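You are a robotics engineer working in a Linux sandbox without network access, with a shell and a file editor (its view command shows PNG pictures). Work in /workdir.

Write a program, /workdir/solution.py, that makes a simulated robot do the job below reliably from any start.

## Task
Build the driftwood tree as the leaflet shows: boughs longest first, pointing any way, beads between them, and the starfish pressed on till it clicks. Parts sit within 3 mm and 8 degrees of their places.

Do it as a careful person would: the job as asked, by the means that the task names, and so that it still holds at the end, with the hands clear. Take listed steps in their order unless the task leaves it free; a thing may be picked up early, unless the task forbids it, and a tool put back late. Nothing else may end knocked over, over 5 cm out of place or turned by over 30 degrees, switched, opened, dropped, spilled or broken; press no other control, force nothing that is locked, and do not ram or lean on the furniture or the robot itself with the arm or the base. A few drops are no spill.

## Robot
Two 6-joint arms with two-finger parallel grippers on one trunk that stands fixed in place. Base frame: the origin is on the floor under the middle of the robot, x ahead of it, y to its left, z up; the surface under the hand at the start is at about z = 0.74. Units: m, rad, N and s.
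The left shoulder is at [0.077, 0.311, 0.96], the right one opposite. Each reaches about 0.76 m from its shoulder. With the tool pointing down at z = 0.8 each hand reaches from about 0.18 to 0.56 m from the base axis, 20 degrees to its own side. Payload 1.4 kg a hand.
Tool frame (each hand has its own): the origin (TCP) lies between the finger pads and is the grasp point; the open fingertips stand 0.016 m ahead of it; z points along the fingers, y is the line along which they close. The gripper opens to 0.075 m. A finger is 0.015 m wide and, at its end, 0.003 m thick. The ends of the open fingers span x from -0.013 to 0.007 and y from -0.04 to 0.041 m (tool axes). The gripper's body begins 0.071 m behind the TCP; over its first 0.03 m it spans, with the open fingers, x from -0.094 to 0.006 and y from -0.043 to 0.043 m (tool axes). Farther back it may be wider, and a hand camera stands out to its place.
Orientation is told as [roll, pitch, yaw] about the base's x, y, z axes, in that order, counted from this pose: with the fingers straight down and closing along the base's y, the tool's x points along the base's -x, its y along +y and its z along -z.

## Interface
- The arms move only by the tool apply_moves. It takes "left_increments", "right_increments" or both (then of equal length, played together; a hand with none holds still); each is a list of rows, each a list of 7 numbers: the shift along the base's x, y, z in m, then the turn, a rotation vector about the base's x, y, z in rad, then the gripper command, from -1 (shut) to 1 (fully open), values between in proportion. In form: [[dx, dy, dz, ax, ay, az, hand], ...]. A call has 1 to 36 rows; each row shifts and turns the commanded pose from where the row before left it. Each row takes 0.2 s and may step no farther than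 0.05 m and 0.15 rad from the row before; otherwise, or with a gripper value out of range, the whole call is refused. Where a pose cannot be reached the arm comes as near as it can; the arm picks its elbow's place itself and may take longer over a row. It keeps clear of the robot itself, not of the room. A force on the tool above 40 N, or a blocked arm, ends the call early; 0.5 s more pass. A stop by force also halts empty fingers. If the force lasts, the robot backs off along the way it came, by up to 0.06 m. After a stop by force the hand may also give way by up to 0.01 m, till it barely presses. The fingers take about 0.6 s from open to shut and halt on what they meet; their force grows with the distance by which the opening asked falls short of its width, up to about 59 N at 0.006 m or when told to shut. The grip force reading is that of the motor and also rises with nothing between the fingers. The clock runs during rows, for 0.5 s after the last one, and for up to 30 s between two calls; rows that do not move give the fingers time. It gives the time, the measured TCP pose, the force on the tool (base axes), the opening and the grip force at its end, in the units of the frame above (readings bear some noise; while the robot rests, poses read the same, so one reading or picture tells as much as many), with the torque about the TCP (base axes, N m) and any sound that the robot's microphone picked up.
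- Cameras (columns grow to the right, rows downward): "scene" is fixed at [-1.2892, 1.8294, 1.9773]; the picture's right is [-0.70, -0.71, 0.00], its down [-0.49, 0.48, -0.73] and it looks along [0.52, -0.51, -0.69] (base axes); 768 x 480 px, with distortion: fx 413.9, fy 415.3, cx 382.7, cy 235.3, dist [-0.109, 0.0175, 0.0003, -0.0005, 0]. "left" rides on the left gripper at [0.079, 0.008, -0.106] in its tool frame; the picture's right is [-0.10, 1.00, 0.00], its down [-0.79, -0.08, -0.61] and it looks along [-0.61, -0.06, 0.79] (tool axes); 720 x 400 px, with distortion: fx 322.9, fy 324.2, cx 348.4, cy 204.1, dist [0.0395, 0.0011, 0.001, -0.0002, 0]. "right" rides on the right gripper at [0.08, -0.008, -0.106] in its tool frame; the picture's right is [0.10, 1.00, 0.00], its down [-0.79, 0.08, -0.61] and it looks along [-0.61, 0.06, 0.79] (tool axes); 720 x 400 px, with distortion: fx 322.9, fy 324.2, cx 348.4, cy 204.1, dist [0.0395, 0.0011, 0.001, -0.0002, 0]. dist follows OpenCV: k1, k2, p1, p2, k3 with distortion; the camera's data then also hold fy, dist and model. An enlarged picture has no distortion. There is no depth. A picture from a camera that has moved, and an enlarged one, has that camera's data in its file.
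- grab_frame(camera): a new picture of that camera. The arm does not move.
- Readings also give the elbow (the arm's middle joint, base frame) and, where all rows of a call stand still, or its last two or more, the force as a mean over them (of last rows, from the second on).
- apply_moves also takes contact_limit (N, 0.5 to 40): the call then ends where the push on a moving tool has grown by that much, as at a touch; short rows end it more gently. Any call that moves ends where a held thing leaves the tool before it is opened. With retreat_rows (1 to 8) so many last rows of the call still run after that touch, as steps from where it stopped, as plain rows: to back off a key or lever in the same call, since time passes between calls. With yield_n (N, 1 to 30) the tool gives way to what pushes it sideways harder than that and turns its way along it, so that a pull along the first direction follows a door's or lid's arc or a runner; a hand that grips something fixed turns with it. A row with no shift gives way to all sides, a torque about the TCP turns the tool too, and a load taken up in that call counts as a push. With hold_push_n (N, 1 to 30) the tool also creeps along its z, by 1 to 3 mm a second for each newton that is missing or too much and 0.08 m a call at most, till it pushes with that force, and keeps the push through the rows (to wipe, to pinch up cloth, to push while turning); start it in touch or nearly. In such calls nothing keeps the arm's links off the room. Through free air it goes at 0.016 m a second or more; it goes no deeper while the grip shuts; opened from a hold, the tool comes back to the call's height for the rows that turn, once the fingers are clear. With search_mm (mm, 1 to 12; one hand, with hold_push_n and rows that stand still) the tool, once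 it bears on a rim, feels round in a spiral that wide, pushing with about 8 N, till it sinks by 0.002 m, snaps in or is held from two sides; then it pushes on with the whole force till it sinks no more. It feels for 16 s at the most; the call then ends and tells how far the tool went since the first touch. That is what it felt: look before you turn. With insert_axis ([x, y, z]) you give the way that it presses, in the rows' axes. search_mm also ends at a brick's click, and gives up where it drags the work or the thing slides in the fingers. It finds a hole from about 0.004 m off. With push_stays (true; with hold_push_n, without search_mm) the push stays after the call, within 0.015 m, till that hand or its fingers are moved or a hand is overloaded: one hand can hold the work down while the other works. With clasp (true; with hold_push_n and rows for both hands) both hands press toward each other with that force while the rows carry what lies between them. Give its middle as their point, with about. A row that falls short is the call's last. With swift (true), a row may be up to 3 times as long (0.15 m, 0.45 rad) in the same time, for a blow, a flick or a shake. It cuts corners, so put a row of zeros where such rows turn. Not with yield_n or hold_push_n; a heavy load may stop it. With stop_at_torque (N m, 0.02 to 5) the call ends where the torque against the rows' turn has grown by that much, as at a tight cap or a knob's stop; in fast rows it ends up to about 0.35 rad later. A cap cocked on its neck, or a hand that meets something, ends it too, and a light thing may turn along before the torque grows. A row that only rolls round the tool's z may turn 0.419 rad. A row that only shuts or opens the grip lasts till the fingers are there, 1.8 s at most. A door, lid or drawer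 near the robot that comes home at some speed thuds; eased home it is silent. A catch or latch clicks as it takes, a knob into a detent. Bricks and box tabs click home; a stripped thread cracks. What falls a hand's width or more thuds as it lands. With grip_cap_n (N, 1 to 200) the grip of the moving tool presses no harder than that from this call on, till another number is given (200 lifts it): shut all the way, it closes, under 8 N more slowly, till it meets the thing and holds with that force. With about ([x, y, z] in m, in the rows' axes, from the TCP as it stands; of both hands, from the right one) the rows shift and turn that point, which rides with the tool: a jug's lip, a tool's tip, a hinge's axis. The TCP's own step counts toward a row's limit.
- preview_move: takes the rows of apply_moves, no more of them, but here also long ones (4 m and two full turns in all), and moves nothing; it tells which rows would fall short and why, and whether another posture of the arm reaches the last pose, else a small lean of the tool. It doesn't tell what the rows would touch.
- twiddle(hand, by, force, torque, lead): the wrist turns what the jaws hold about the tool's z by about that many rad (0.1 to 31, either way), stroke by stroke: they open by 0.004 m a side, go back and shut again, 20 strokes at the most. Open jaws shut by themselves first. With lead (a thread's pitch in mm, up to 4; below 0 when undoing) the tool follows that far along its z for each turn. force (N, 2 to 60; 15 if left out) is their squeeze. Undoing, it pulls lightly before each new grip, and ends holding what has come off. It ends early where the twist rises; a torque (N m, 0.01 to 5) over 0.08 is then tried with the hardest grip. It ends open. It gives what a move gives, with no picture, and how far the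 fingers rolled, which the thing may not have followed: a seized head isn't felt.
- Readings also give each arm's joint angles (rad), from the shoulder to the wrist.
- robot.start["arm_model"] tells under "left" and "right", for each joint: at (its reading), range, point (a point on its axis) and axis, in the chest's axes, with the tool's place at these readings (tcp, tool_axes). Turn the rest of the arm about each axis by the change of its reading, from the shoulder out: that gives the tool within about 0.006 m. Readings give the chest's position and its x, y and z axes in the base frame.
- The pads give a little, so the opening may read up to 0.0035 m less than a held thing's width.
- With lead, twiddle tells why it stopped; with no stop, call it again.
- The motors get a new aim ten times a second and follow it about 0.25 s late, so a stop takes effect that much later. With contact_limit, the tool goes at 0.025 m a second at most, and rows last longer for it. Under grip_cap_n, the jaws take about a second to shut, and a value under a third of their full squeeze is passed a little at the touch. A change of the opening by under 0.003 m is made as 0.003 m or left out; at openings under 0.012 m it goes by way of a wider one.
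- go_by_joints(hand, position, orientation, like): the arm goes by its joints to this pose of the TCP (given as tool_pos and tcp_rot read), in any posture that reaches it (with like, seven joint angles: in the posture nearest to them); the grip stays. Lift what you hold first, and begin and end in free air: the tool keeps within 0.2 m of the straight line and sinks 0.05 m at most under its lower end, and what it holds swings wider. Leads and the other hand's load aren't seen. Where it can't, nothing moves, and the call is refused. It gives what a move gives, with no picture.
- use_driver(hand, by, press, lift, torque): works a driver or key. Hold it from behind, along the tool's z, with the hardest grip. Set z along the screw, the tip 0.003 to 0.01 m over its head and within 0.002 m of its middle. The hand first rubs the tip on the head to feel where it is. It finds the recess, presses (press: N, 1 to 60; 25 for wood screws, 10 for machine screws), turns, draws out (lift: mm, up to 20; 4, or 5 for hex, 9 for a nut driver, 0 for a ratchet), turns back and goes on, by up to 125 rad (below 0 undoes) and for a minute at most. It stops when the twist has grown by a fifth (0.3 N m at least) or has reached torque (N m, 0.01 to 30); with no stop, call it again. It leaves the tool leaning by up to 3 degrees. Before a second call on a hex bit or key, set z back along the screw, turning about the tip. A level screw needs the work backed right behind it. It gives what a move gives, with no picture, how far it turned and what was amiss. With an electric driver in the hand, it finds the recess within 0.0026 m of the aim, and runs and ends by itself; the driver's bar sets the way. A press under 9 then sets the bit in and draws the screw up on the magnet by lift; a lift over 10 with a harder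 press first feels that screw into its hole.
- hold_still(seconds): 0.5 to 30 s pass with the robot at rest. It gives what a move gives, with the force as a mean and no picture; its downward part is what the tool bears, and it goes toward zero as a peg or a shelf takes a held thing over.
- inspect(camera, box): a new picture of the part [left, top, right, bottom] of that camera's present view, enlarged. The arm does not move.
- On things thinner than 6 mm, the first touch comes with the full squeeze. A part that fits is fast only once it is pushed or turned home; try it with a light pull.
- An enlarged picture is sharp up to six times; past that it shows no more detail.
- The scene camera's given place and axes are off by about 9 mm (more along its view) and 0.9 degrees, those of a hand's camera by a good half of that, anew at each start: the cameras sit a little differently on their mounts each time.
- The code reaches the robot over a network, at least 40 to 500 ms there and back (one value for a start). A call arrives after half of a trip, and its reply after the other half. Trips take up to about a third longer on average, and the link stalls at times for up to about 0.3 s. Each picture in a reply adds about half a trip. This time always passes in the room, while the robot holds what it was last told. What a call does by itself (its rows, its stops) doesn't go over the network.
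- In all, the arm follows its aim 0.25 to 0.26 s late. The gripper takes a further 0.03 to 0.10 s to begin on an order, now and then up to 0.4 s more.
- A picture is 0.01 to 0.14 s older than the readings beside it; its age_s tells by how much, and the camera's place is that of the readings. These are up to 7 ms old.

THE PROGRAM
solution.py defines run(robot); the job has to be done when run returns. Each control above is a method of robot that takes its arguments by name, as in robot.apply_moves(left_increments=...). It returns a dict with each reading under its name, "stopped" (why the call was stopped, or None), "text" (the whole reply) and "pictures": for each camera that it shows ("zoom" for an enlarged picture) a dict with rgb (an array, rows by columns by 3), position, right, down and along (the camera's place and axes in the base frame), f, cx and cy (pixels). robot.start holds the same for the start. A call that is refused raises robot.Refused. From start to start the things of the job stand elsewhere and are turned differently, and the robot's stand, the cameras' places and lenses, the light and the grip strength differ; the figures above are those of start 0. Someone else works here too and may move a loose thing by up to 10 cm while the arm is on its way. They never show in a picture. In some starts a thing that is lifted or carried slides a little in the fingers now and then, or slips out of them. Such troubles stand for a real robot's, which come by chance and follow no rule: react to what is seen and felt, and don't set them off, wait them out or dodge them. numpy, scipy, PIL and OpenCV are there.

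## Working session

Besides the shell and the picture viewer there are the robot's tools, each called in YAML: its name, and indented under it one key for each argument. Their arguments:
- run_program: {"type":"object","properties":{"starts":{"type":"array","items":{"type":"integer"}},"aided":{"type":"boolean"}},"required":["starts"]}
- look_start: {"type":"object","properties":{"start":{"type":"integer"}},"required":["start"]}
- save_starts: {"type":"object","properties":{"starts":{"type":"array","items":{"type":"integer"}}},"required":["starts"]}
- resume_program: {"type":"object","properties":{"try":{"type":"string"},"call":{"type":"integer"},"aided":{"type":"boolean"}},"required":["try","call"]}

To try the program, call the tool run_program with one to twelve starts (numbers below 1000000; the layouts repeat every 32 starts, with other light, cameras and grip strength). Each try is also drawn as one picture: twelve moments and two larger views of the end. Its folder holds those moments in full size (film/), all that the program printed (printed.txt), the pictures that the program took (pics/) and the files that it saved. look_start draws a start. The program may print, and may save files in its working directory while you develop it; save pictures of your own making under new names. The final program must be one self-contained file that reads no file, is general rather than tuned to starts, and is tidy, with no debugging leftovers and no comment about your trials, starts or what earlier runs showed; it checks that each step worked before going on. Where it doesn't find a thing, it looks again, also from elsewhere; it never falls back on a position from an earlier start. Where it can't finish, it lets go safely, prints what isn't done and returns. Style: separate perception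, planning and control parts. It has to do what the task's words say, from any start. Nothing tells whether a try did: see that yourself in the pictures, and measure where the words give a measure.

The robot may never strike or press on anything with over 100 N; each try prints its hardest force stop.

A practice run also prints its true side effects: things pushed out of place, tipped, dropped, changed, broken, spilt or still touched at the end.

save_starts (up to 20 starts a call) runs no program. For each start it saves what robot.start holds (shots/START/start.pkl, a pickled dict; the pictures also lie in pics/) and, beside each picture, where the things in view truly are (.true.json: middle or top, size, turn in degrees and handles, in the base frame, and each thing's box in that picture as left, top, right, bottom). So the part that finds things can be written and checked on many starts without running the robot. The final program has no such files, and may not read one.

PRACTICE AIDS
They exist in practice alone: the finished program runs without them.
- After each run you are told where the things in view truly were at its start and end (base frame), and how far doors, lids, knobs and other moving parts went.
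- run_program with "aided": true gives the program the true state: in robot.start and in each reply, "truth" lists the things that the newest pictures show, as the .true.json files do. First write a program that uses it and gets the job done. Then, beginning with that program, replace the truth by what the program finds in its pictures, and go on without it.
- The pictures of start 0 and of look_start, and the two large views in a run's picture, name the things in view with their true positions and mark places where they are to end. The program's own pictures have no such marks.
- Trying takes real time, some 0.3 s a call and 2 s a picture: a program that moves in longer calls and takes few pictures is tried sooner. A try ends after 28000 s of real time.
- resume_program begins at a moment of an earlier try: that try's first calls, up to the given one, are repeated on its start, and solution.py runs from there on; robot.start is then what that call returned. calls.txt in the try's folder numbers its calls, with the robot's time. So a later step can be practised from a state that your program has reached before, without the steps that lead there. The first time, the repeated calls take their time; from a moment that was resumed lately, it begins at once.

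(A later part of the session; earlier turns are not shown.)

```bash
cd /workdir && cat src/a_base.py src/b_views.py
```

```text
"""Builds the driftwood tree with a two-armed robot.

The left hand threads every part on the rod while the right hand's camera watches from the side.
Parts that the left hand cannot take as they lie are first laid down where it can.
Sections: constants, geometry, perception, planning, control, the job. Units: m, rad, N.
"""
import functools
import itertools
from dataclasses import dataclass, field

import cv2
import numpy as np
from scipy import ndimage, optimize
from scipy.spatial.transform import Rotation

# ======================================================================================
# Constants: the kit as its leaflet lists it, and the hand
# ======================================================================================

DEG = np.pi / 180
UP = np.array([0.0, 0.0, 1.0])
SIDES = ("left", "right")

TABLE_Z = 0.740
BOARD_Z = 0.748
STONE_Z = 0.766
STONE_RADIUS = 0.074
ROD_TOP = 0.985
ROD_RADIUS = 0.003
ROD_CONE = 0.006
ROD_FLAT = 0.001
HOLE_RADIUS = 0.0037
BEAD_RADIUS = 0.012
BEAD_HEIGHT = 0.012
BOUGH_WIDTH = 0.024
BOUGH_HEIGHT = 0.014
BOUGH_LENGTHS = (0.200, 0.181, 0.162, 0.143, 0.124, 0.105, 0.086, 0.067)
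BEAD_COLOURS = ("teal", "teal", "teal", "green", "green", "white", "white")

# The starfish's frame: its origin is the star's middle, z points away from the socket, x stands on the star's faces.
STAR_RADIUS = 0.034
STAR_NOTCH = 0.013
STAR_TIP_WIDTH = 0.006
STAR_THICKNESS = 0.007
SOCKET_RADIUS = 0.0118
SOCKET_MOUTH = -0.037
SOCKET_SHOULDER = -0.018

FULL_OPENING = 0.075
FINGER_LENGTH = 0.087
FINGERTIP = np.array([0.006, 0.0, 0.016])  # the corner of a finger's end that faces the hand's camera
FINGERTIP_HALF_THICKNESS = 0.0012


class Setback(Exception):
    """A step has not worked."""


# ======================================================================================
# Geometry
# ======================================================================================

def unit(vector):
    return vector / np.linalg.norm(vector, axis=-1, keepdims=True)


def turn(rotation_vector):
    return cv2.Rodrigues(np.asarray(rotation_vector, float))[0]


def turn_between(start, end):
    """The rotation vector, in the base's axes, that takes the axes `start` to the axes `end`."""
    return Rotation.from_matrix(end @ start.T).as_rotvec()


def wrap(angle, period=2 * np.pi):
    return (angle + period / 2) % period - period / 2


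def level(heading):
    """The level unit vector that points this way."""
    return np.array([np.cos(heading), np.sin(heading), 0.0])


def bearing(vector):
    return np.arctan2(vector[1], vector[0])


def angle_about(axis, start, end):
    start, end = start - axis * (axis @ start), end - axis * (axis @ end)
    return np.arctan2(axis @ np.cross(start, end), start @ end)


FINGERS_DOWN = np.diag([-1.0, 1.0, -1.0])


def tool_axes(heading, pitch, roll=0.0):
    """Tool axes with the camera looking along `heading` and the fingers raised forward from straight down."""
    return turn([0, 0, heading]) @ turn([roll, 0, 0]) @ turn([0, -pitch, 0]) @ FINGERS_DOWN


@dataclass(frozen=True)
class Pose:
    p: np.ndarray
    R: np.ndarray

    @staticmethod
    def placing(point, place, axes):
        """The pose with these axes that brings `point` of its own frame to `place`."""
        return Pose(place - axes @ point, axes)

    def __matmul__(self, other):
        if isinstance(other, Pose):
            return Pose(self @ other.p, self.R @ other.R)
        return np.asarray(other) @ self.R.T + self.p

    def inverse(self):
        return Pose(-self.R.T @ self.p, self.R.T)

    def local(self, points):
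        return (np.asarray(points) - self.p) @ self.R

    def shifted(self, shift):
        return Pose(self.p + shift, self.R)

    def way_to(self, goal, step, angle):
        """Evenly spaced poses up to and including `goal`."""
        shift, spin = goal.p - self.p, turn_between(self.R, goal.R)
        count = int(max(np.linalg.norm(shift) / step, np.linalg.norm(spin) / angle)) + 1
        return [Pose(self.p + shift * k, turn(spin * k) @ self.R) for k in np.arange(1, count + 1) / count]


def corners(centre, half):
    """The eight corners of an upright box."""
    return centre + np.array(list(itertools.product((-1, 1), repeat=3))) * half


def read_pose(reply, side):
    axes = Rotation.from_euler("xyz", reply[side + "_tcp_rot"]).as_matrix() @ FINGERS_DOWN
    return Pose(np.array(reply[side + "_tool_pos"], float), axes)


def picture_pose(picture):
    axes = Rotation.from_matrix(np.column_stack([picture["right"], picture["down"], picture["along"]]))
    return Pose(np.array(picture["position"], float), axes.as_matrix())


class Arm:
    """One arm's kinematics, and the errors that lie between its readings and its true pose."""

    JOINTS = [0, 1, 3, 4, 5, 6]
    MIDDLE = np.array([0.0, 0.3, 1.3, 1.0, np.pi / 2, 0.0])
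    SAG = np.array([0.0, 0.0, -0.007, -0.014, -0.021, 0.0])  # what the joints give way, per radian from the middle
    ERROR_SPREAD = np.r_[np.array([0.7, 1.6, 1.7, 2.2, 1.4, 1.5]) * DEG, np.full(3, 0.5 * DEG), 0.006, 0.004, 0.006,
                         0.02, 0.02, 0.006, 0.006, 0.013, 0.011]

    def __init__(self, start, side):
        model, chest = start["arm_model"][side], np.array(start["chest position"])
        self.side = side
        self.at = np.array(model["at"])[self.JOINTS]
        self.limits = np.array(model["range"])[self.JOINTS]
        self.points = np.array(model["point"])[self.JOINTS] + chest
        self.axes = unit(np.array(model["axis"])[self.JOINTS])
        self.tool = Pose(np.array(model["tcp"]) + chest, Rotation.from_matrix(np.array(model["tool_axes"]).T).as_matrix())
        self.shoulder = self.points[0]
        self.wrist = self.points[5] + self.axes[5] * (self.axes[5] @ (self.points[4] - self.points[5]))
        picture = start["pictures"][side]
        self.told_mount = read_pose(start, side).inverse() @ picture_pose(picture)
        self.lens = np.array([picture["f"], picture["cx"], picture["cy"]])
        self.frame_size = np.array(picture["rgb"].shape[1::-1])
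        self.errors = np.zeros(len(self.ERROR_SPREAD))  # joint offsets, the camera mount's turn and shift, joint gains

    @property
    def mount(self):
        return Pose(self.told_mount.p + self.errors[9:12], turn(self.errors[6:9]) @ self.told_mount.R)

    def chain(self, joints):
        """The tool's pose and the places of the joints at these joint angles."""
        shift, axes, places = np.zeros(3), np.eye(3), []
        for point, axis, angle in zip(self.points, self.axes, joints - self.at):
            places.append(axes @ point + shift)
            axes = axes @ turn(axis * angle)
            shift = places[-1] - axes @ point
        return Pose(shift, axes) @ self.tool, np.array(places)

    def joints_at(self, pose):
        """The joint angles for this pose of the tool, limits aside; None if it is too far away."""
        motion = pose @ self.tool.inverse()
        change = np.zeros(6)
        wrist = motion @ self.wrist - self.shoulder
        change[0] = angle_about(self.axes[0], self.wrist - self.shoulder, wrist)
        back = turn(-self.axes[0] * change[0])
        wrist, spin, hinge = back @ wrist + self.shoulder, back @ motion.R, self.axes[1]
        sense = np.sign(self.axes[4] @ np.cross(hinge, self.axes[5]))
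        pitch = angle_about(hinge, self.axes[4], sense * np.cross(hinge, spin @ self.axes[5]))
        span = wrist - turn(hinge * pitch) @ (self.wrist - self.points[3]) - self.points[1]
        upper, fore = self.points[2] - self.points[1], self.points[3] - self.points[2]
        cosine = (span @ span - upper @ upper - fore @ fore) / (2 * np.linalg.norm(upper) * np.linalg.norm(fore))
        if abs(cosine) >= 1:
            return None
        change[2] = np.arccos(cosine) - angle_about(hinge, upper, fore)
        change[1] = angle_about(hinge, upper + turn(hinge * change[2]) @ fore, span)
        change[3] = pitch - change[1] - change[2]
        spin = turn(-hinge * pitch) @ spin
        change[4] = angle_about(self.axes[4], self.axes[5], spin @ self.axes[5])
        spin = turn(-self.axes[4] * change[4]) @ spin
        change[5] = angle_about(self.axes[5], self.axes[4], spin @ self.axes[4])
        return wrap(self.at + change)

    def slack(self, pose):
        """How far the nearest joint is from its end when the tool truly has this pose."""
        joints = self.joints_at(pose)
        if joints is None:
            return -1.0
        joints = joints - self.offsets(joints)
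        return min(np.min(joints - self.limits[:, 0]), np.min(self.limits[:, 1] - joints), joints[2] - 0.3)

    def offsets(self, joints):
        return self.errors[:6] + (self.SAG + self.errors[12:]) * (joints - self.MIDDLE)

    def _offset(self, pose, joints, offsets):
        return self.chain(joints + offsets)[0] @ self.chain(joints)[0].inverse() @ pose

    def true_pose(self, reading, joints):
        return self._offset(reading, joints, self.offsets(joints))

    def reading_at(self, pose):
        """What the arm reads when the tool truly has this pose."""
        joints = self.joints_at(pose)
        return pose if joints is None else self._offset(pose, joints, -self.offsets(joints - self.offsets(joints)))

    def aimed(self, target, heading, elevation, distance, below=16 * DEG):
        """The tool pose whose camera looks down on `target`, which shows `below` its line of sight."""
        sight = self.mount.R[:, 2]
        pitch = np.pi / 2 - elevation - np.arctan2(-sight[0], sight[2]) + below
        place = target - distance * (level(heading) * np.cos(elevation) - UP * np.sin(elevation))
        return Pose.placing(self.mount.p, place, tool_axes(heading, pitch))


# ======================================================================================
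# Perception: pictures, and what is found in them
# ======================================================================================

def blurred(image, sigma):
    return cv2.GaussianBlur(image, (0, 0), sigma)


def peak_offset(values):
    """Where the parabola through three neighbouring values peaks, counted from the middle one."""
    before, middle, after = values
    return float(np.clip((after - before) / max(2 * (2 * middle - before - after), 1e-9), -0.5, 0.5))


def finger_outline(opening, sense):
    """The corners of one finger in the tool's frame."""
    end, root = FINGERTIP[2], FINGERTIP[2] - FINGER_LENGTH
    points = np.array([[x, y, end] for x in (0.005, -0.006) for y in (0.0, 0.003)]
                      + [[x, y, root] for x in (0.008, -0.078) for y in (0.0, 0.031)])
    return (points + [0, opening / 2, 0]) * [1, sense, 1]


class View:
    """An undistorted picture of a hand's camera, with the best estimate of where it was taken from."""

    def __init__(self, picture, arm, joints, opening):
        self.rgb = np.asarray(picture["rgb"])
        self.f, self.centre = picture["f"], np.array([picture["cx"], picture["cy"]])
        self.arm, self.joints, self.opening = arm, joints, opening
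        self.reading = picture_pose(picture) @ arm.told_mount.inverse()
        self.update()

    def update(self):
        self.tool = self.arm.true_pose(self.reading, self.joints)
        self.camera = self.tool @ self.arm.mount

    def project(self, points):
        local = self.camera.local(points)
        return local[..., :2] / np.maximum(local[..., 2:], 1e-3) * self.f + self.centre

    def rays(self, pixels):
        flat = (np.asarray(pixels, float) - self.centre) / self.f
        return unit(np.concatenate([flat, np.ones_like(flat[..., :1])], -1)) @ self.camera.R.T

    def on_plane(self, pixels, point, normal=UP):
        rays = self.rays(pixels)
        return self.camera.p + rays * ((point - self.camera.p) @ normal / (rays @ normal))[..., None]

    def grain(self, point, normal=UP):
        """The length of a pixel, the long way, on a surface through `point`."""
        sight = point - self.camera.p
        return (sight @ sight) / max(abs(sight @ normal), 1e-6) / self.f

    def tones(self):
        """The logarithms of the colours, whose differences do not depend on the exposure."""
        return np.log(self.rgb.astype(np.float32) + 8)

    def covered(self, solids):
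        """Which pixels these convex solids, each given by its corners, take up."""
        mask = np.zeros(self.rgb.shape[:2], np.uint8)
        for solid in solids:
            outline = cv2.convexHull(np.clip(self.project(solid), -3e4, 3e4).round().astype(np.int32))
            cv2.fillConvexPoly(mask, outline, 1)
        return mask > 0

    def own_hand(self):
        body = corners(np.array([-0.043, 0, -0.09]), [0.052, 0.075, 0.021])
        return [self.tool @ solid for solid in (finger_outline(self.opening, 1), finger_outline(self.opening, -1), body)]


class Sheet:
    """A view redrawn to scale on a rectangle in space, whose rows follow one another along `down`."""

    def __init__(self, view, centre, down, right, half, step, hidden=None):
        self.centre, self.down, self.right, self.step = centre, down, right, step
        self.middle = np.round(np.array(half) / step).astype(int)
        self.u, self.v = (np.arange(-count, count + 1) * step for count in self.middle)
        self.points = centre + self.u[:, None, None] * down + self.v[None, :, None] * right
        pixels = view.project(self.points).astype(np.float32)
        tones, excess = view.tones(), step * view.f / np.linalg.norm(centre - view.camera.p)
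        self.tones = cv2.remap(blurred(tones, 0.4 * excess) if excess > 1.5 else tones, pixels, None,
                               cv2.INTER_LINEAR, borderMode=cv2.BORDER_REPLICATE)
        clear = ~view.covered(view.own_hand() if hidden is None else hidden)
        self.seen = cv2.remap(clear.astype(np.uint8), pixels, None, cv2.INTER_NEAREST) > 0

    @staticmethod
    def flat(view, centre, half, step, heading=0.0, hidden=None):
        return Sheet(view, centre, level(heading), level(heading + np.pi / 2), half, step, hidden)

    def place(self, row, column):
        return self.centre + ((row - self.middle[0]) * self.down + (column - self.middle[1]) * self.right) * self.step

    def well_seen(self, margin):
        """Where all within `margin` is in plain sight."""
        return cv2.distanceTransform(np.pad(self.seen, 1).astype(np.uint8), cv2.DIST_L2, 3)[1:-1, 1:-1] * self.step > margin

    def peaks(self, response, threshold, spacing):
        """The local maxima of a response, as (row, column) between the pixels."""
        highest = ndimage.maximum_filter(response, int(spacing / self.step) | 1)
        found = np.argwhere(((response == highest) & (response > threshold))[1:-1, 1:-1]) + 1
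        return [(i + peak_offset(response[i - 1:i + 2, j]), j + peak_offset(response[i, j - 1:j + 2])) for i, j in found]


def find_fingertips(views):
    """The pixels of the two open fingertips in whole pictures taken before different backgrounds."""
    tones = [blurred(view.tones(), 0.5) for view in views]
    warmth = [1.4 * image[..., 0] - image[..., 2] - 0.4 * np.median(image[:len(image) // 3, :, 0]) for image in tones]
    backdrop = np.max(warmth, 0).astype(np.float32)
    view, zoom, tips = views[0], 4, []
    for sense in (-1, 1):
        expected = view.project(view.tool @ (FINGERTIP + [0, sense * view.opening / 2, 0])).round().astype(int)
        left, top = expected - [45, 65]
        window = cv2.resize(backdrop[top:top + 150, left:left + 90], None, fx=zoom, fy=zoom, interpolation=cv2.INTER_CUBIC)
        dark = window < (np.percentile(window[-10 * zoom:], 30) + np.median(window[:50 * zoom])) / 2
        labels = cv2.connectedComponents(dark.astype(np.uint8))[1]
        rooted = labels[-1][labels[-1] > 0]
        if not len(rooted):
            raise Setback("a fingertip is not to be seen")
        rows, columns = np.nonzero(labels == np.bincount(rooted).argmax())
        end = rows < rows.min() + 2 * zoom
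        tips.append((np.array([columns[end].mean(), rows.min() - 0.5]) + 0.5) / zoom - 0.5 + [left, top])
    return np.array(tips)


def find_stone(views):
    """The middle of the stand's stone: a grey patch with warm-coloured table all round it."""
    step, scores = 0.004, []
    radius = np.hypot(*np.mgrid[-25:26, -25:26]) * step
    for view in views:
        sheet = Sheet.flat(view, np.array([0.45, 0.0, STONE_Z - 0.006]), (0.32, 0.55), step)
        seen = sheet.seen.astype(np.float32)
        warmth = (sheet.tones[..., 0] - sheet.tones[..., 2]) * seen
        means, shares = [], []
        for area in (radius < 0.055, (radius > 0.082) & (radius < 0.1)):
            kernel = (area / area.sum()).astype(np.float32)
            shares.append(cv2.filter2D(seen, -1, kernel, borderType=cv2.BORDER_CONSTANT))
            means.append(cv2.filter2D(warmth, -1, kernel, borderType=cv2.BORDER_CONSTANT) / np.maximum(shares[-1], 1e-3))
        scores.append(np.where(np.minimum(*shares) > 0.55, means[1] - means[0], 0.0))
    scores = np.array(scores)
    score = blurred(scores.sum(0) / (np.count_nonzero(scores, axis=0) + 1), 2)
    best = np.unravel_index(score.argmax(), score.shape)
    return sheet.place(*best) if score[best] > 0.12 else None


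@dataclass(eq=False)
class Mark:
    """The hole of a bead or of a bough, as one view shows it."""
    view: View
    pixel: np.ndarray
    kind: str

    def place(self, floor=BOARD_Z):
        return self.view.on_plane(self.pixel, UP * (floor + height_of(self.kind)))


def height_of(kind):
    return {"bough": BOUGH_HEIGHT, "rod": ROD_TOP - BOARD_Z}.get(kind, BEAD_HEIGHT)


def hole_response(sheet):
    """How much darker each spot is than the darkest point of a hole's rim round it."""
    value = blurred(sheet.tones.max(2), 0.0013 / sheet.step)
    rim = [np.round(level(angle)[:2] * 0.0065 / sheet.step).astype(int) for angle in np.arange(12) * 30 * DEG]
    response = np.min([np.roll(value, shift, (0, 1)) for shift in rim], 0) - value
    return np.where(sheet.well_seen(0.008), response, 0)


def hole_middle(sheet, row, column):
    """The middle of the dark spot at this pixel."""
    reach = int(0.0075 / sheet.step)
    i, j = int(round(row)), int(round(column))
    value = sheet.tones[i - reach:i + reach + 1, j - reach:j + reach + 1].max(2)
    offsets = np.mgrid[-reach:reach + 1, -reach:reach + 1]
    radius = np.hypot(*offsets) * sheet.step
    rim, pit = np.percentile(value[radius > 0.0055], 30), np.percentile(value[radius < 0.003], 70)
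    weight = np.clip((rim - value) / max(rim - pit, 0.05) * 2 - 0.5, 0, 1) * (radius < 0.006) + 1e-9
    return sheet.place(*(np.array([i, j]) + (offsets * weight).sum((1, 2)) / weight.sum()))


def kind_at(view, place):
    """What lies round this hole: a bead of some colour, a bough, or nothing known."""
    sheet = Sheet.flat(view, place, (0.032, 0.032), 0.001)
    radius = np.hypot(*np.meshgrid(sheet.u, sheet.v))
    red, green, blue = own = np.median(sheet.tones[(radius > 0.0055) & (radius < 0.009)], 0)
    if red - green < -0.22:
        return "green" if green - blue > 0.15 else "teal"
    far, near = sheet.seen & (radius > 0.024), sheet.well_seen(0.002) & (radius > 0.008) & (radius < 0.024)
    if far.sum() < 600 or near.sum() < 900:
        return None
    ground = np.median(sheet.tones[far], 0)
    along, across = np.gradient(blurred(sheet.tones.mean(2), 1.0))
    edges = (along + 1j * across)[near]
    straightness = abs(np.sum(edges ** 2)) / np.sum(abs(edges) ** 2)
    if red - blue > ground[0] - ground[2]:
        return None
    if straightness > 0.55:
        return "bough" if own.mean() < ground.mean() + 0.3 else None
    return "white" if own.mean() > ground.mean() - 0.1 and red - blue < 0.18 else None


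def find_marks(view):
    sheet = Sheet.flat(view, np.array([0.46, 0.05, BOARD_Z + BOUGH_HEIGHT]), (0.28, 0.65), 0.001)
    marks = []
    for row, column in sheet.peaks(hole_response(sheet), 0.17, 0.02):
        place = hole_middle(sheet, row, column)
        steep = unit(view.camera.p - place)[2] > np.sin(22 * DEG)
        kind = kind_at(view, place) if steep and view.grain(place) < 0.0028 else None
        if kind:
            marks.append(Mark(view, view.project(place), kind))
    return marks


class RodSight:
    """The rod's two edges as one view shows them between two heights, sought within `reach` of `guess`."""

    STEP = 0.0002

    def __init__(self, view, guess, low, high, reach, hidden=None):
        self.view, self.high = view, high
        self.sight = unit((guess - view.camera.p) * [1, 1, 0])
        self.right = np.cross(self.sight, UP)
        self.top = np.array([guess[0], guess[1], high])
        sheet = Sheet(view, self.top - UP * (high - low) / 2, -UP, self.right, ((high - low) / 2, reach + 0.008), self.STEP, hidden)
        edges, seen = self._edges(sheet, 0.001)[::5], sheet.well_seen(0.0006)[::5]
        drops = (sheet.u[::5] - sheet.u[0]) / self.STEP
        leans = np.arange(-4, 5) * 0.3 * DEG
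        scores = []
        for lean in leans:
            columns = np.clip(np.arange(len(sheet.v)) + np.round(lean * drops).astype(int)[:, None], 0, len(sheet.v) - 1)
            weights = np.take_along_axis(seen, columns, 1)
            profile = (np.take_along_axis(edges, columns, 1) * weights).sum(0) / (weights.sum(0) + 4)
            scores.append(self._paired(profile) * (1 - 0.1 * (lean / leans[-1]) ** 2))
        scores = np.where(abs(sheet.v) <= reach, scores, 0)
        row, column = np.unravel_index(scores.argmax(), scores.shape)
        self.offsets, self.scores = sheet.v, scores.max(0)
        self.score, self.lean = scores[row, column], leans[row]
        self.offset = sheet.v[column] + self.STEP * (peak_offset(scores[row, column - 1:column + 2]) if self.score > 0 else 0)

    @staticmethod
    def _edges(sheet, smoothing):
        slope = np.gradient(cv2.GaussianBlur(sheet.tones, (0, 0), sigmaX=0.8, sigmaY=smoothing / sheet.step), axis=1)
        colour = slope[..., 0] - slope[..., 2]
        strength = np.hypot(slope.mean(2), 1.5 * colour)
        return strength / (strength + 0.04)

    def _paired(self, edges):
        """How strong the weaker of two edges a rod's width apart is, less what lies outside them."""
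        inner, outer = round(ROD_RADIUS / self.STEP), round((ROD_RADIUS + 0.0014) / self.STEP)
        sides = [np.roll(edges, sense * inner, -1) - 0.6 * np.roll(edges, sense * outer, -1) for sense in (1, -1)]
        return 0.6 * np.minimum(*sides) + 0.2 * sum(sides)

    @property
    def found(self):
        return self.score > 0.2

    def point(self, height):
        """Where the rod's axis seems to be at this height."""
        return self.top + self.right * (self.offset + self.lean * (self.high - height)) + UP * (height - self.high)

    def tip(self, reach):
        """The mark of the rod's tip, sought within `reach` of its height: the cone's outline, and no more rod beyond it."""
        sheet = Sheet(self.view, self.point(ROD_TOP), unit(UP - self.right * self.lean), self.right, (reach + 0.016, 0.006), self.STEP)
        edges = self._edges(sheet, 0.0003)
        cone, shaft = round(ROD_CONE / self.STEP), round(0.008 / self.STEP)
        rows = np.flatnonzero(abs(sheet.u) <= reach)[:, None]
        widths = np.round(np.linspace(ROD_RADIUS, ROD_FLAT, cone) / self.STEP).astype(int)
        paired = self._paired(edges)[:, sheet.middle[1]]
        taper = [edges[rows + np.arange(-cone, 0), sheet.middle[1] + sense * widths].mean(1) for sense in (1, -1)]
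        scores = (np.minimum(*taper) + paired[rows - cone - np.arange(shaft)].mean(1)
                  - 1.5 * np.maximum(paired[rows + np.arange(-cone // 3, shaft)], 0).mean(1))
        return Mark(self.view, self.view.project(sheet.place(rows[scores.argmax(), 0], sheet.middle[1])), "rod")


def bough_heading(views, hole):
    """Roughly the way that a bough's edges and grain run near its hole."""
    total = 0j
    for view in views:
        sheet = Sheet.flat(view, hole, (0.035, 0.035), 0.001)
        along, across = np.gradient(blurred(sheet.tones.mean(2), 1.2))
        radius = np.hypot(*np.meshgrid(sheet.u, sheet.v))
        total += np.sum((along + 1j * across)[sheet.well_seen(0.003) & (radius > 0.007) & (radius < 0.03)] ** 2)
    return wrap(np.angle(total) / 2 + np.pi / 2, np.pi)


def bough_reaches(view, hole, heading, others):
    """How far a bough reaches from its hole, for each end in sight. It is streaked, and greyer than the ground."""
    sheet = Sheet.flat(view, hole, (0.125, 0.03), 0.001, heading)
    seen = sheet.well_seen(0.0015)
    for other in others:
        seen &= np.linalg.norm((sheet.points - other)[..., :2], axis=2) > BEAD_RADIUS + 0.004
    band = abs(sheet.v) < 0.019
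    usable = seen[:, band].mean(1) > 0.85
    middle = usable & (abs(sheet.u) < 0.028) & (abs(sheet.u) > 0.006)
    if middle.sum() < 15:
        return []
    slope = np.gradient(cv2.GaussianBlur(sheet.tones.mean(2), (0, 0), sigmaX=0.8, sigmaY=1.5), axis=1)
    slope = np.where(seen, slope, 0)[:, band]
    streaks = np.minimum(np.maximum(slope, 0).sum(1), np.maximum(-slope, 0).sum(1))
    warmth = cv2.blur(sheet.tones[..., 0] - sheet.tones[..., 2], (9, 3))
    grey = np.minimum(warmth[:, :10].max(1), warmth[:, -10:].max(1)) - warmth[:, abs(sheet.v) < 0.01].min(1)
    grey_share = np.clip((np.median(grey[middle]) - 0.06) * 5, 0, 0.5)
    profile = ((1 - grey_share) * np.clip(streaks / np.median(streaks[middle]), 0, 1)
               + grey_share * np.clip(grey / max(np.median(grey[middle]), 0.05), 0, 1))
    evidence, eye, reaches = np.where(usable, profile - 0.48, -0.01), view.camera.p - hole, []
    for sense in (1, -1):
        outward = slice(sheet.middle[0], None, sense)
        end = int(np.cumsum(evidence[outward]).argmax())
        if 25 < end < 118 and usable[outward][end - 4:end + 7].all():
            reach, toward = end * sheet.step, sense * eye @ level(heading)
            reaches.append(reach + 0.0015 - max(toward - reach, 0) * 0.6 * BOUGH_HEIGHT / eye[2])
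    return reaches
```

```bash
cd /workdir && cat src/b_wstar.py src/c_calib.py src/e_plan.py src/g_control.py
```

```text
def star_outline(count):
    """Points along the star's ten edges and on its tips, in the plane (y, z), with their outward normals."""
    points, normals = [], []
    for angle in np.arange(5) * 72 * DEG:
        out, across = np.array([np.sin(angle), np.cos(angle)]), np.array([np.cos(angle), -np.sin(angle)])
        for sense in (1, -1):
            notch = STAR_NOTCH * (out * np.cos(36 * DEG) + sense * across * np.sin(36 * DEG))
            end = out * (STAR_RADIUS - 0.003) + sense * across * STAR_TIP_WIDTH / 2
            along = unit(end - notch)
            points += [notch + (end - notch) * share for share in (np.arange(count) + 0.7) / count]
            normals += [sense * np.array([along[1], -along[0]])] * count
        points.append(out * STAR_RADIUS)
        normals.append(out)
    return np.array(points), np.array(normals)


def star_hints(view, centre, half):
    """Places and turns at which the edges in this view run like those of a lying star, the likeliest first."""
    sheet = Sheet.flat(view, np.array([*centre[:2], BOARD_Z + 0.006]), half, 0.001)
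    tones = blurred(sheet.tones, 1.0)
    doubled = sum((along + 1j * across) ** 2 for along, across in map(np.gradient, (tones.mean(2), tones[..., 0] - tones[..., 2])))
    doubled = (doubled / (abs(doubled) + 0.012 ** 2) * sheet.well_seen(0.003))
    facing = [cv2.dilate(blurred((doubled * np.exp(-2j * angle)).real.clip(0).astype(np.float32) ** 3, 1.0), np.ones((4, 4)))[::2, ::2]
              for angle in np.arange(20) * 9 * DEG]
    points, normals = (values[:, 0] + 1j * values[:, 1] for values in star_outline(3))
    scores = []
    for spin in np.exp(1j * np.arange(8) * 9 * DEG):
        scores.append(np.mean([np.roll(facing[round(np.angle(normal) / (9 * DEG)) % 20], (-round(point.real / 0.002), -round(point.imag / 0.002)), (0, 1))
                               for point, normal in zip(points * spin, normals * spin)], 0))
    best = blurred(np.max(scores, 0), 0.7)
    best -= 0.6 * cv2.blur(np.mean(facing, 0), (30, 30))
    found = np.argwhere((best == ndimage.maximum_filter(best, 21)) & (best > 0.2))
    hints = [(best[i, j], sheet.place(2 * i, 2 * j), np.pi / 2 + 9 * DEG * np.argmax([score[i, j] for score in scores])) for i, j in found]
    return sorted(hints, key=lambda hint: -hint[0])


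def lying_star(place, heading, dip=8 * DEG):
    """The pose of a star that lies with its top pointing along `heading`."""
    top = level(heading) * np.cos(dip) - UP * np.sin(dip)
    across = level(heading - np.pi / 2)
    return Pose(place, np.column_stack([np.cross(across, top), across, top]))


class StarFit:
    """Judges poses of the starfish by how well its edges fall on edges in some views."""

    def __init__(self, views, hidden=lambda view: view.own_hand()):
        self.views = views
        self.images = [np.dstack([blurred(view.tones(), 0.6), ~view.covered(hidden(view))]).astype(np.float32) for view in views]
        points, normals = star_outline(5)
        bare = (abs(points[:, 0]) > SOCKET_RADIUS + 0.002) | (points[:, 1] > -0.008)
        self.points, self.normals = np.insert(points[bare], 0, 0, 1), np.insert(normals[bare], 0, 0, 1)

    def _edges(self, eye):
        """The edges seen from `eye`, all in the star's frame: points, the normals across them, and weights."""
        face = np.array([np.sign(eye[0]) * STAR_THICKNESS / 2, 0, 0])
        wall = self.normals @ unit(eye) > 0.15
        toward = unit(eye * [1, 1, 0])
        aside = np.cross(UP, toward)
        flanks = [(sense * aside * SOCKET_RADIUS + UP * z, sense * aside) for sense in (1, -1)
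                  for z in np.linspace(SOCKET_MOUTH + 0.002, SOCKET_SHOULDER - 0.006, 5)]
        ring = [toward * np.cos(angle) + aside * np.sin(angle) for angle in np.arange(-5, 6) * 15 * DEG]
        if eye[2] < SOCKET_MOUTH - 0.1 * np.linalg.norm(eye):
            mouth = [(-ray * (SOCKET_RADIUS - 0.0007) + UP * SOCKET_MOUTH, -ray - UP) for ray in ring]
            mouth += [(sense * ray * ROD_RADIUS + UP * SOCKET_MOUTH, ray) for ray in ring[1::2] for sense in (1, -1)]
        else:
            mouth = [(ray * (SOCKET_RADIUS - 0.0007) + UP * SOCKET_MOUTH, ray - UP) for ray in ring]
        socket = np.array(flanks + mouth)
        points = np.vstack([self.points + face, (self.points - face)[wall], socket[:, 0]])
        normals = np.vstack([self.normals, self.normals[wall], unit(socket[:, 1])])
        return points, normals, np.r_[np.where(wall, 0.6, 1), np.full(wall.sum(), 0.6), np.ones(len(socket))]

    def scores(self, pose, changes, spread):
        """For each change (a shift, then a turn) of `pose`: the share of the edges that show within `spread`."""
        axes = Rotation.from_rotvec(changes[:, 3:]).as_matrix() @ pose.R
        total, weight = 0.0, 0.0
        for view, image in zip(self.views, self.images):
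            points, normals, weights = self._edges(pose.local(view.camera.p))
            sides = np.vstack([points - normals * spread, points + normals * spread])
            pixels = view.project(sides @ axes.transpose(0, 2, 1) + (pose.p + changes[:, None, :3])).astype(np.float32)
            inner, outer = np.split(cv2.remap(image, pixels, None, cv2.INTER_LINEAR), 2, axis=1)
            step, seen = (inner - outer)[..., :3], np.minimum(inner[..., 3], outer[..., 3]) > 0.99
            contrast = np.hypot(step.mean(2), step[..., 0] - step[..., 2])
            total = total + np.where(seen, contrast / (contrast + 0.12), 0.3) @ weights
            weight += weights.sum()
        return total / weight

    def refine(self, pose, shift, angle, spreads):
        """The best pose about `shift` and `angle` from this one, by ever closer random trials, and its score."""
        random, covariance = np.random.default_rng(0), np.diag(np.repeat([shift, angle], 3) ** 2)
        for spread in spreads:
            changes = random.multivariate_normal(np.zeros(6), covariance, 250)
            best = changes[np.argsort(-self.scores(pose, changes, spread))[:25]]
            mean = best.mean(0)
            pose, covariance = Pose(pose.p + mean[:3], turn(mean[3:]) @ pose.R), 0.3 * covariance + 0.7 * best.T @ best / len(best)
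        return pose, self.scores(pose, np.zeros((1, 6)), 0.0008)[0]

    def settle(self, pose):
        return self.refine(pose, 0.002, 5 * DEG, np.geomspace(0.0015, 0.0005, 14))

    def from_hint(self, place, heading):
        """Tries the socket in each of the five notches."""
        first = [self.refine(lying_star(place, heading + k * 72 * DEG), 0.003, 10 * DEG, np.geomspace(0.0025, 0.001, 10))
                 for k in range(5)]
        pose = max(first, key=lambda fit: fit[1])[0]
        turned = [Pose(pose.p, pose.R @ turn([k * 72 * DEG, 0, 0])) for k in range(5)]
        return max(map(self.settle, turned), key=lambda fit: fit[1])


# ======================================================================================
# Perception: the arms' errors, from seeing the same things from many sides
# ======================================================================================

def crossing(marks, height=None):
    """The point nearest to the marks' lines of sight; at this height if one is given."""
    normal, right = np.zeros((3, 3)), np.zeros(3)
    for mark in marks:
        ray, eye = mark.view.rays(mark.pixel), mark.view.camera.p
        across = (np.eye(3) - np.outer(ray, ray)) * (ray[2] / (eye[2] - BOARD_Z)) ** 2
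        normal, right = normal + across, right + across @ eye
    if height is None:
        return np.linalg.solve(normal, right)
    return np.append(np.linalg.solve(normal[:2, :2], right[:2] - normal[:2, 2] * height), height)


def group_marks(marks_by_view, tolerance, shift_limit):
    """Sorts the marks of all views by part. The marks of one view may all be off by the same shift."""
    groups, places = [], []
    for marks in marks_by_view:
        seen = [mark.place() for mark in marks]
        pairs = {}
        if marks and groups:
            gaps = np.array(seen)[:, None] - np.array([np.mean(group, 0) for group in places])[None]
            gaps[np.array([[mark.kind != group[0].kind for group in groups] for mark in marks])] = 1.0
            shifts = [np.zeros(3)] + [gap for gap in gaps.reshape(-1, 3) if np.linalg.norm(gap) < shift_limit]
            misfits = [np.linalg.norm(gaps - shift, axis=2) for shift in shifts]
            best = int(np.argmin([np.minimum(misfit.min(1), tolerance).sum() + 0.1 * np.linalg.norm(shift)
                                  for misfit, shift in zip(misfits, shifts)]))
            pairs = {i: row.argmin() for i, row in enumerate(misfits[best]) if row.min() < tolerance}
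            seen = [place - shifts[best] for place in seen]
        for i, mark in enumerate(marks):
            if i not in pairs:
                pairs[i] = len(groups)
                groups.append([])
                places.append([])
            groups[pairs[i]].append(mark)
            places[pairs[i]].append(seen[i])
    return groups


class Calibration:
    """Estimates both arms' errors from the holes, the rod and the fingertips that their cameras have shown."""

    def __init__(self, arms):
        self.arms = arms
        self.fingertips = {}  # by side: a view, and the two tips' pixels in it
        self.marks = {}  # by view
        self.groups = []
        self.rod_tips = []

    def add(self, view):
        self.marks[view] = find_marks(view)

    def _misfits(self, arms, holes):
        """In millimetres, or in what is about as likely as one."""
        misfits = [0.5 * arm.errors / arm.ERROR_SPREAD for arm in arms]
        for arm in arms:
            view, pixels = self.fingertips[arm.side]
            tips = FINGERTIP + np.outer([-1, 1], [0, FULL_OPENING / 2 + FINGERTIP_HALF_THICKNESS, 0])
            misfits.append((view.project(view.tool @ tips) - pixels).ravel())
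        for marks in holes:
            place = crossing(marks, BOARD_Z + height_of(marks[0].kind))
            misfits += [(mark.view.project(place) - mark.pixel) * 300 / mark.view.f for mark in marks]
        return np.concatenate(misfits)

    def _solve(self, arms, holes):
        views = {mark.view for marks in holes for mark in marks} | {self.fingertips[arm.side][0] for arm in arms}

        def misfits(errors):
            for arm, own in zip(arms, errors.reshape(len(arms), -1)):
                if np.any(arm.errors != own):
                    arm.errors = own.copy()
                    for view in views:
                        if view.arm is arm:
                            view.update()
            return self._misfits(arms, holes)

        fit = optimize.least_squares(misfits, np.concatenate([arm.errors for arm in arms]), loss="soft_l1", f_scale=0.7,
                                     x_scale=np.tile(Arm.ERROR_SPREAD, len(arms)), ftol=1e-3, max_nfev=12)
        left_over = misfits(fit.x)
        for view in self.marks:
            view.update()
        return np.median(abs(left_over))

    def fit_mount(self, arm, views):
        self.fingertips[arm.side] = views[0], find_fingertips(views)
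        self._solve([arm], [])
        for view in views:
            view.update()

    def fit(self, arms, stages):
        """Each stage groups the marks anew, with its tolerance and shift limit. Gives the typical misfit."""
        by_view = sorted((marks for view, marks in self.marks.items() if view.arm in arms), key=len, reverse=True)
        for tolerance, shift_limit in stages:
            self.groups = [marks for marks in group_marks(by_view, tolerance, shift_limit) if len(marks) > 1]
            tips = [mark for mark in self.rod_tips if mark.view.arm in arms]
            misfit = self._solve(arms, self.groups + [tips] * (len(tips) > 1))
        return misfit


# ======================================================================================
# Planning: what is in the way, and ways round it
# ======================================================================================

def block(start, end, radius, bottom, top):
    """An obstacle: all between two heights that lies within `radius` of a level line."""
    return np.array([*start[:2], *end[:2], radius, bottom, top])


def clearance(balls, blocks):
    """The smallest gap between these balls (x, y, z, radius) and these blocks."""
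    if not len(blocks):
        return np.inf
    blocks = np.asarray(blocks)
    start, span = blocks[:, :2], blocks[:, 2:4] - blocks[:, :2]
    offsets = balls[:, None, :2] - start
    share = np.clip((offsets * span).sum(2) / np.maximum((span * span).sum(1), 1e-9), 0, 1)
    sideways = np.linalg.norm(offsets - share[..., None] * span, axis=2) - blocks[:, 4]
    upright = np.maximum(blocks[:, 5] - balls[:, 2:3], balls[:, 2:3] - blocks[:, 6])
    outside = np.hypot(np.maximum(sideways, 0), np.maximum(upright, 0))
    return float(np.min(outside + np.minimum(np.maximum(sideways, upright), 0) - balls[:, 3:]))


def row_of_balls(start, end, radius, spacing):
    count = int(np.linalg.norm(np.subtract(end, start)) / spacing) + 2
    return np.column_stack([np.linspace(start, end, count), np.full(count, radius)])


@functools.lru_cache(maxsize=None)
def finger_balls(opening):
    """Balls that fill the two fingers, in the tool's frame."""
    rows = []
    for depth in (0.002, 0.006, 0.012, 0.02, 0.03, 0.043, 0.058, 0.075):
        radius, z = 0.0015 + 0.16 * depth, FINGERTIP[2] - depth
        for y in (opening / 2 + radius, -opening / 2 - radius):
            rows.append(row_of_balls([0.006 - radius, y, z], [-0.005 - 0.8 * depth + radius, y, z], radius, 0.002 + 1.5 * radius))
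    return np.vstack(rows)


BODY_BALLS = np.vstack([row_of_balls([x, -0.05, -0.087], [x, 0.05, -0.087], 0.016, 0.014) for x in (-0.079, -0.056, -0.032, -0.009)]
                       + [row_of_balls([-0.044, 0, -0.12], [-0.044, 0, -0.17], 0.042, 0.03),
                          row_of_balls([0.0, 0, -0.135], [0.06, 0, -0.135], 0.02, 0.02)])
ROBOT_BLOCKS = [block([0.03, -0.33], [0.03, 0.33], 0.1, 0.0, 0.86)]


class Shape:
    """An arm with its hand and what that holds, as balls."""

    def __init__(self, arm, opening=FULL_OPENING, load=()):
        self.arm = arm
        self.fingers = finger_balls(round(opening, 3))
        self.body = np.vstack([BODY_BALLS, [*(arm.mount @ np.array([0, 0, -0.01])), 0.024]])
        self.whole = np.vstack([self.fingers, self.body, *load])

    def at(self, pose, balls=None):
        balls = self.whole if balls is None else balls
        placed = np.column_stack([pose @ balls[:, :3], balls[:, 3]])
        joints = self.arm.joints_at(pose)
        if joints is None or balls is self.fingers:
            return placed
        elbow, wrist = self.arm.chain(joints)[1][2:4]
        return np.vstack([placed, row_of_balls(elbow, wrist, 0.04, 0.04)])

    def blocks(self, pose, margin=0.0):
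        coarse = np.vstack([self.whole[self.whole[:, 3] > 0.008], self.fingers[:8]])
        return [block(ball, ball, ball[3] + margin, ball[2] - ball[3] - margin, ball[2] + ball[3] + margin)
                for ball in self.at(pose, coarse)]


def joint_way(arm, start, goal, step):
    """Poses from `start` to `goal` along a straight line in joint angles, which keeps within their limits."""
    first, last = arm.joints_at(start), arm.joints_at(goal)
    if first is None or last is None:
        return start.way_to(goal, step, 0.1)
    for count in itertools.count(len(start.way_to(goal, step, 3 * step))):
        way = [arm.chain(first + (last - first) * k)[0] for k in np.arange(count + 1) / count]
        if all(len(a.way_to(b, step * 1.1, step * 3.3)) == 1 for a, b in zip(way, way[1:])):
            return way[1:-1] + [goal]


def rest_pose(side):
    sense = 1 if side == "left" else -1
    return Pose(np.array([0.27, sense * 0.38, 1.03]), tool_axes(sense * 5 * DEG, 18 * DEG))


def detours(arm, pose):
    """Poses that an arm might pass on its way from or to this one."""
    back = unit((arm.shoulder - pose.p) * [1, 1, 0])
    poses = [pose.shifted(UP * rise + back * retreat)
             for rise, retreat in ((0.05, 0), (0.02, 0.07), (0.12, 0.02), (0.08, 0.12), (max(1.06 - pose.p[2], 0.03), 0.1))]
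    return [pose for pose in poses if arm.slack(pose) > 2 * DEG]


def plan_route(shape, start, goal, blocks, step, margin=0.02):
    """Legs that lead from `start` to `goal` clear of the blocks; None if there are none."""
    arm = shape.arm
    margin = min(margin, *(clearance(shape.at(pose), blocks) - 0.003 for pose in (start, goal)))

    @functools.lru_cache(maxsize=None)
    def free(i, j):
        return all(clearance(shape.at(pose), blocks) > margin for pose in joint_way(arm, stops[i], stops[j], 0.02))

    leaving, arriving = detours(arm, start), detours(arm, goal)
    stops = [start, goal, rest_pose(arm.side)] + leaving + arriving
    first, last = [[]] + [[3 + k] for k in range(len(leaving))], [[]] + [[3 + len(leaving) + k] for k in range(len(arriving))]
    routes = [[0, *a, *b, *c, 1] for a in first for b in ([], [2]) for c in last]
    routes.sort(key=lambda route: sum(np.linalg.norm(stops[i].p - stops[j].p) + 0.05 for i, j in zip(route, route[1:])))
    for route in routes:
        legs = list(zip(route, route[1:]))
        if all(free(*leg) for leg in legs):
            return [joint_way(arm, stops[i], stops[j], step) for i, j in legs]
    return None


def viewpoint(arm, target, heading, elevation, distance, blocks):
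    """A pose within reach and clear of the blocks whose camera sees `target` as nearly as may be this way."""
    shape = Shape(arm)
    changes = itertools.product((0, -1, 1, -2, 2, -3, 3, -4, 4), (0, -1, 1, -2, 2, -3, -4, -5), (0, 1, 2, 3, 4))
    for swing, rise, back in sorted(changes, key=lambda change: np.linalg.norm(change)):
        pose = arm.aimed(target, heading + swing * 9 * DEG, elevation + rise * 6 * DEG, distance + back * 0.03)
        if elevation + rise * 6 * DEG > 15 * DEG and arm.slack(pose) > 4 * DEG and clearance(shape.at(pose), blocks) > 0.025:
            return pose
    return None


# ======================================================================================
# Control
# ======================================================================================

class Hand:
    """Moves one arm, works its fingers and takes its camera's pictures. Poses are true poses."""

    def __init__(self, robot, side):
        self.robot, self.side = robot, side
        self.arm = Arm(robot.start, side)
        self.grip = 1.0
        self.load = []  # balls, in the tool's frame
        self._note(robot.start)

    def _note(self, reply):
        self.reply, self.reading = reply, read_pose(reply, self.side)
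        self.joints = np.array(reply[self.side + "_joint angles"])[Arm.JOINTS]
        self.opening = reply[self.side + "_gripper_width"]
        self.force = np.array(reply[self.side + "_contact_force"])

    @property
    def pose(self):
        return self.arm.true_pose(self.reading, self.joints)

    @property
    def shape(self):
        return Shape(self.arm, self.opening, self.load)

    def play(self, steps, **options):
        """Plays shifts and turns. Tells whether they ran to their end."""
        for first in range(0, len(steps), 36):
            rows = [[*map(float, step), float(self.grip)] for step in steps[first:first + 36]]
            self._note(self.robot.apply_moves(**{self.side + "_increments": rows}, **options))
            if self.reply["stopped"]:
                return False
        return True

    def follow(self, *legs, pause=1, **options):
        """Goes through the poses of each leg, pausing at its end."""
        here, steps = self.arm.reading_at(self.pose), []
        for leg in legs:
            for pose in leg:
                for there in here.way_to(self.arm.reading_at(pose), 0.048, 0.145):
                    steps.append(np.r_[there.p - here.p, turn_between(here.R, there.R)])
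                    here = there
            steps += [np.zeros(6)] * pause
        return self.play(steps, **options)

    def move(self, goal, step=0.015, **options):
        return self.follow(self.pose.way_to(goal, step, 4 * step), **options)

    def settle(self, goal, tolerance, tries=4):
        """Takes up what the soft joints have left of the way to `goal`."""
        for _ in range(tries):
            if np.linalg.norm(goal.p - self.pose.p) < tolerance and np.linalg.norm(turn_between(self.pose.R, goal.R)) < 1.2 * DEG:
                return
            self.move(goal)

    def set_opening(self, opening, **options):
        self.grip = np.clip(2 * opening / FULL_OPENING - 1, -1, 1)
        self.play([np.zeros(6)] * 3, **options)

    def look(self, points=None):
        """A picture that takes in these points, or all that the camera sees."""
        low, high = np.zeros(2), self.arm.frame_size
        if points is not None:
            local = (self.pose @ self.arm.mount).local(points)
            pixels = local[:, :2] / np.maximum(local[:, 2:], 0.02) * self.arm.lens[0] + self.arm.lens[1:]
            low = np.clip(pixels.min(0), 0, self.arm.frame_size - [120, 66])
            high = np.clip(pixels.max(0), low + [120, 66], self.arm.frame_size)
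        reply = self.robot.inspect(camera=self.side, box=[int(edge) for edge in (*low, *high)])
        view = View(reply["pictures"]["zoom"], self.arm, self.joints, self.opening)
        self.reading = view.reading
        return view
```

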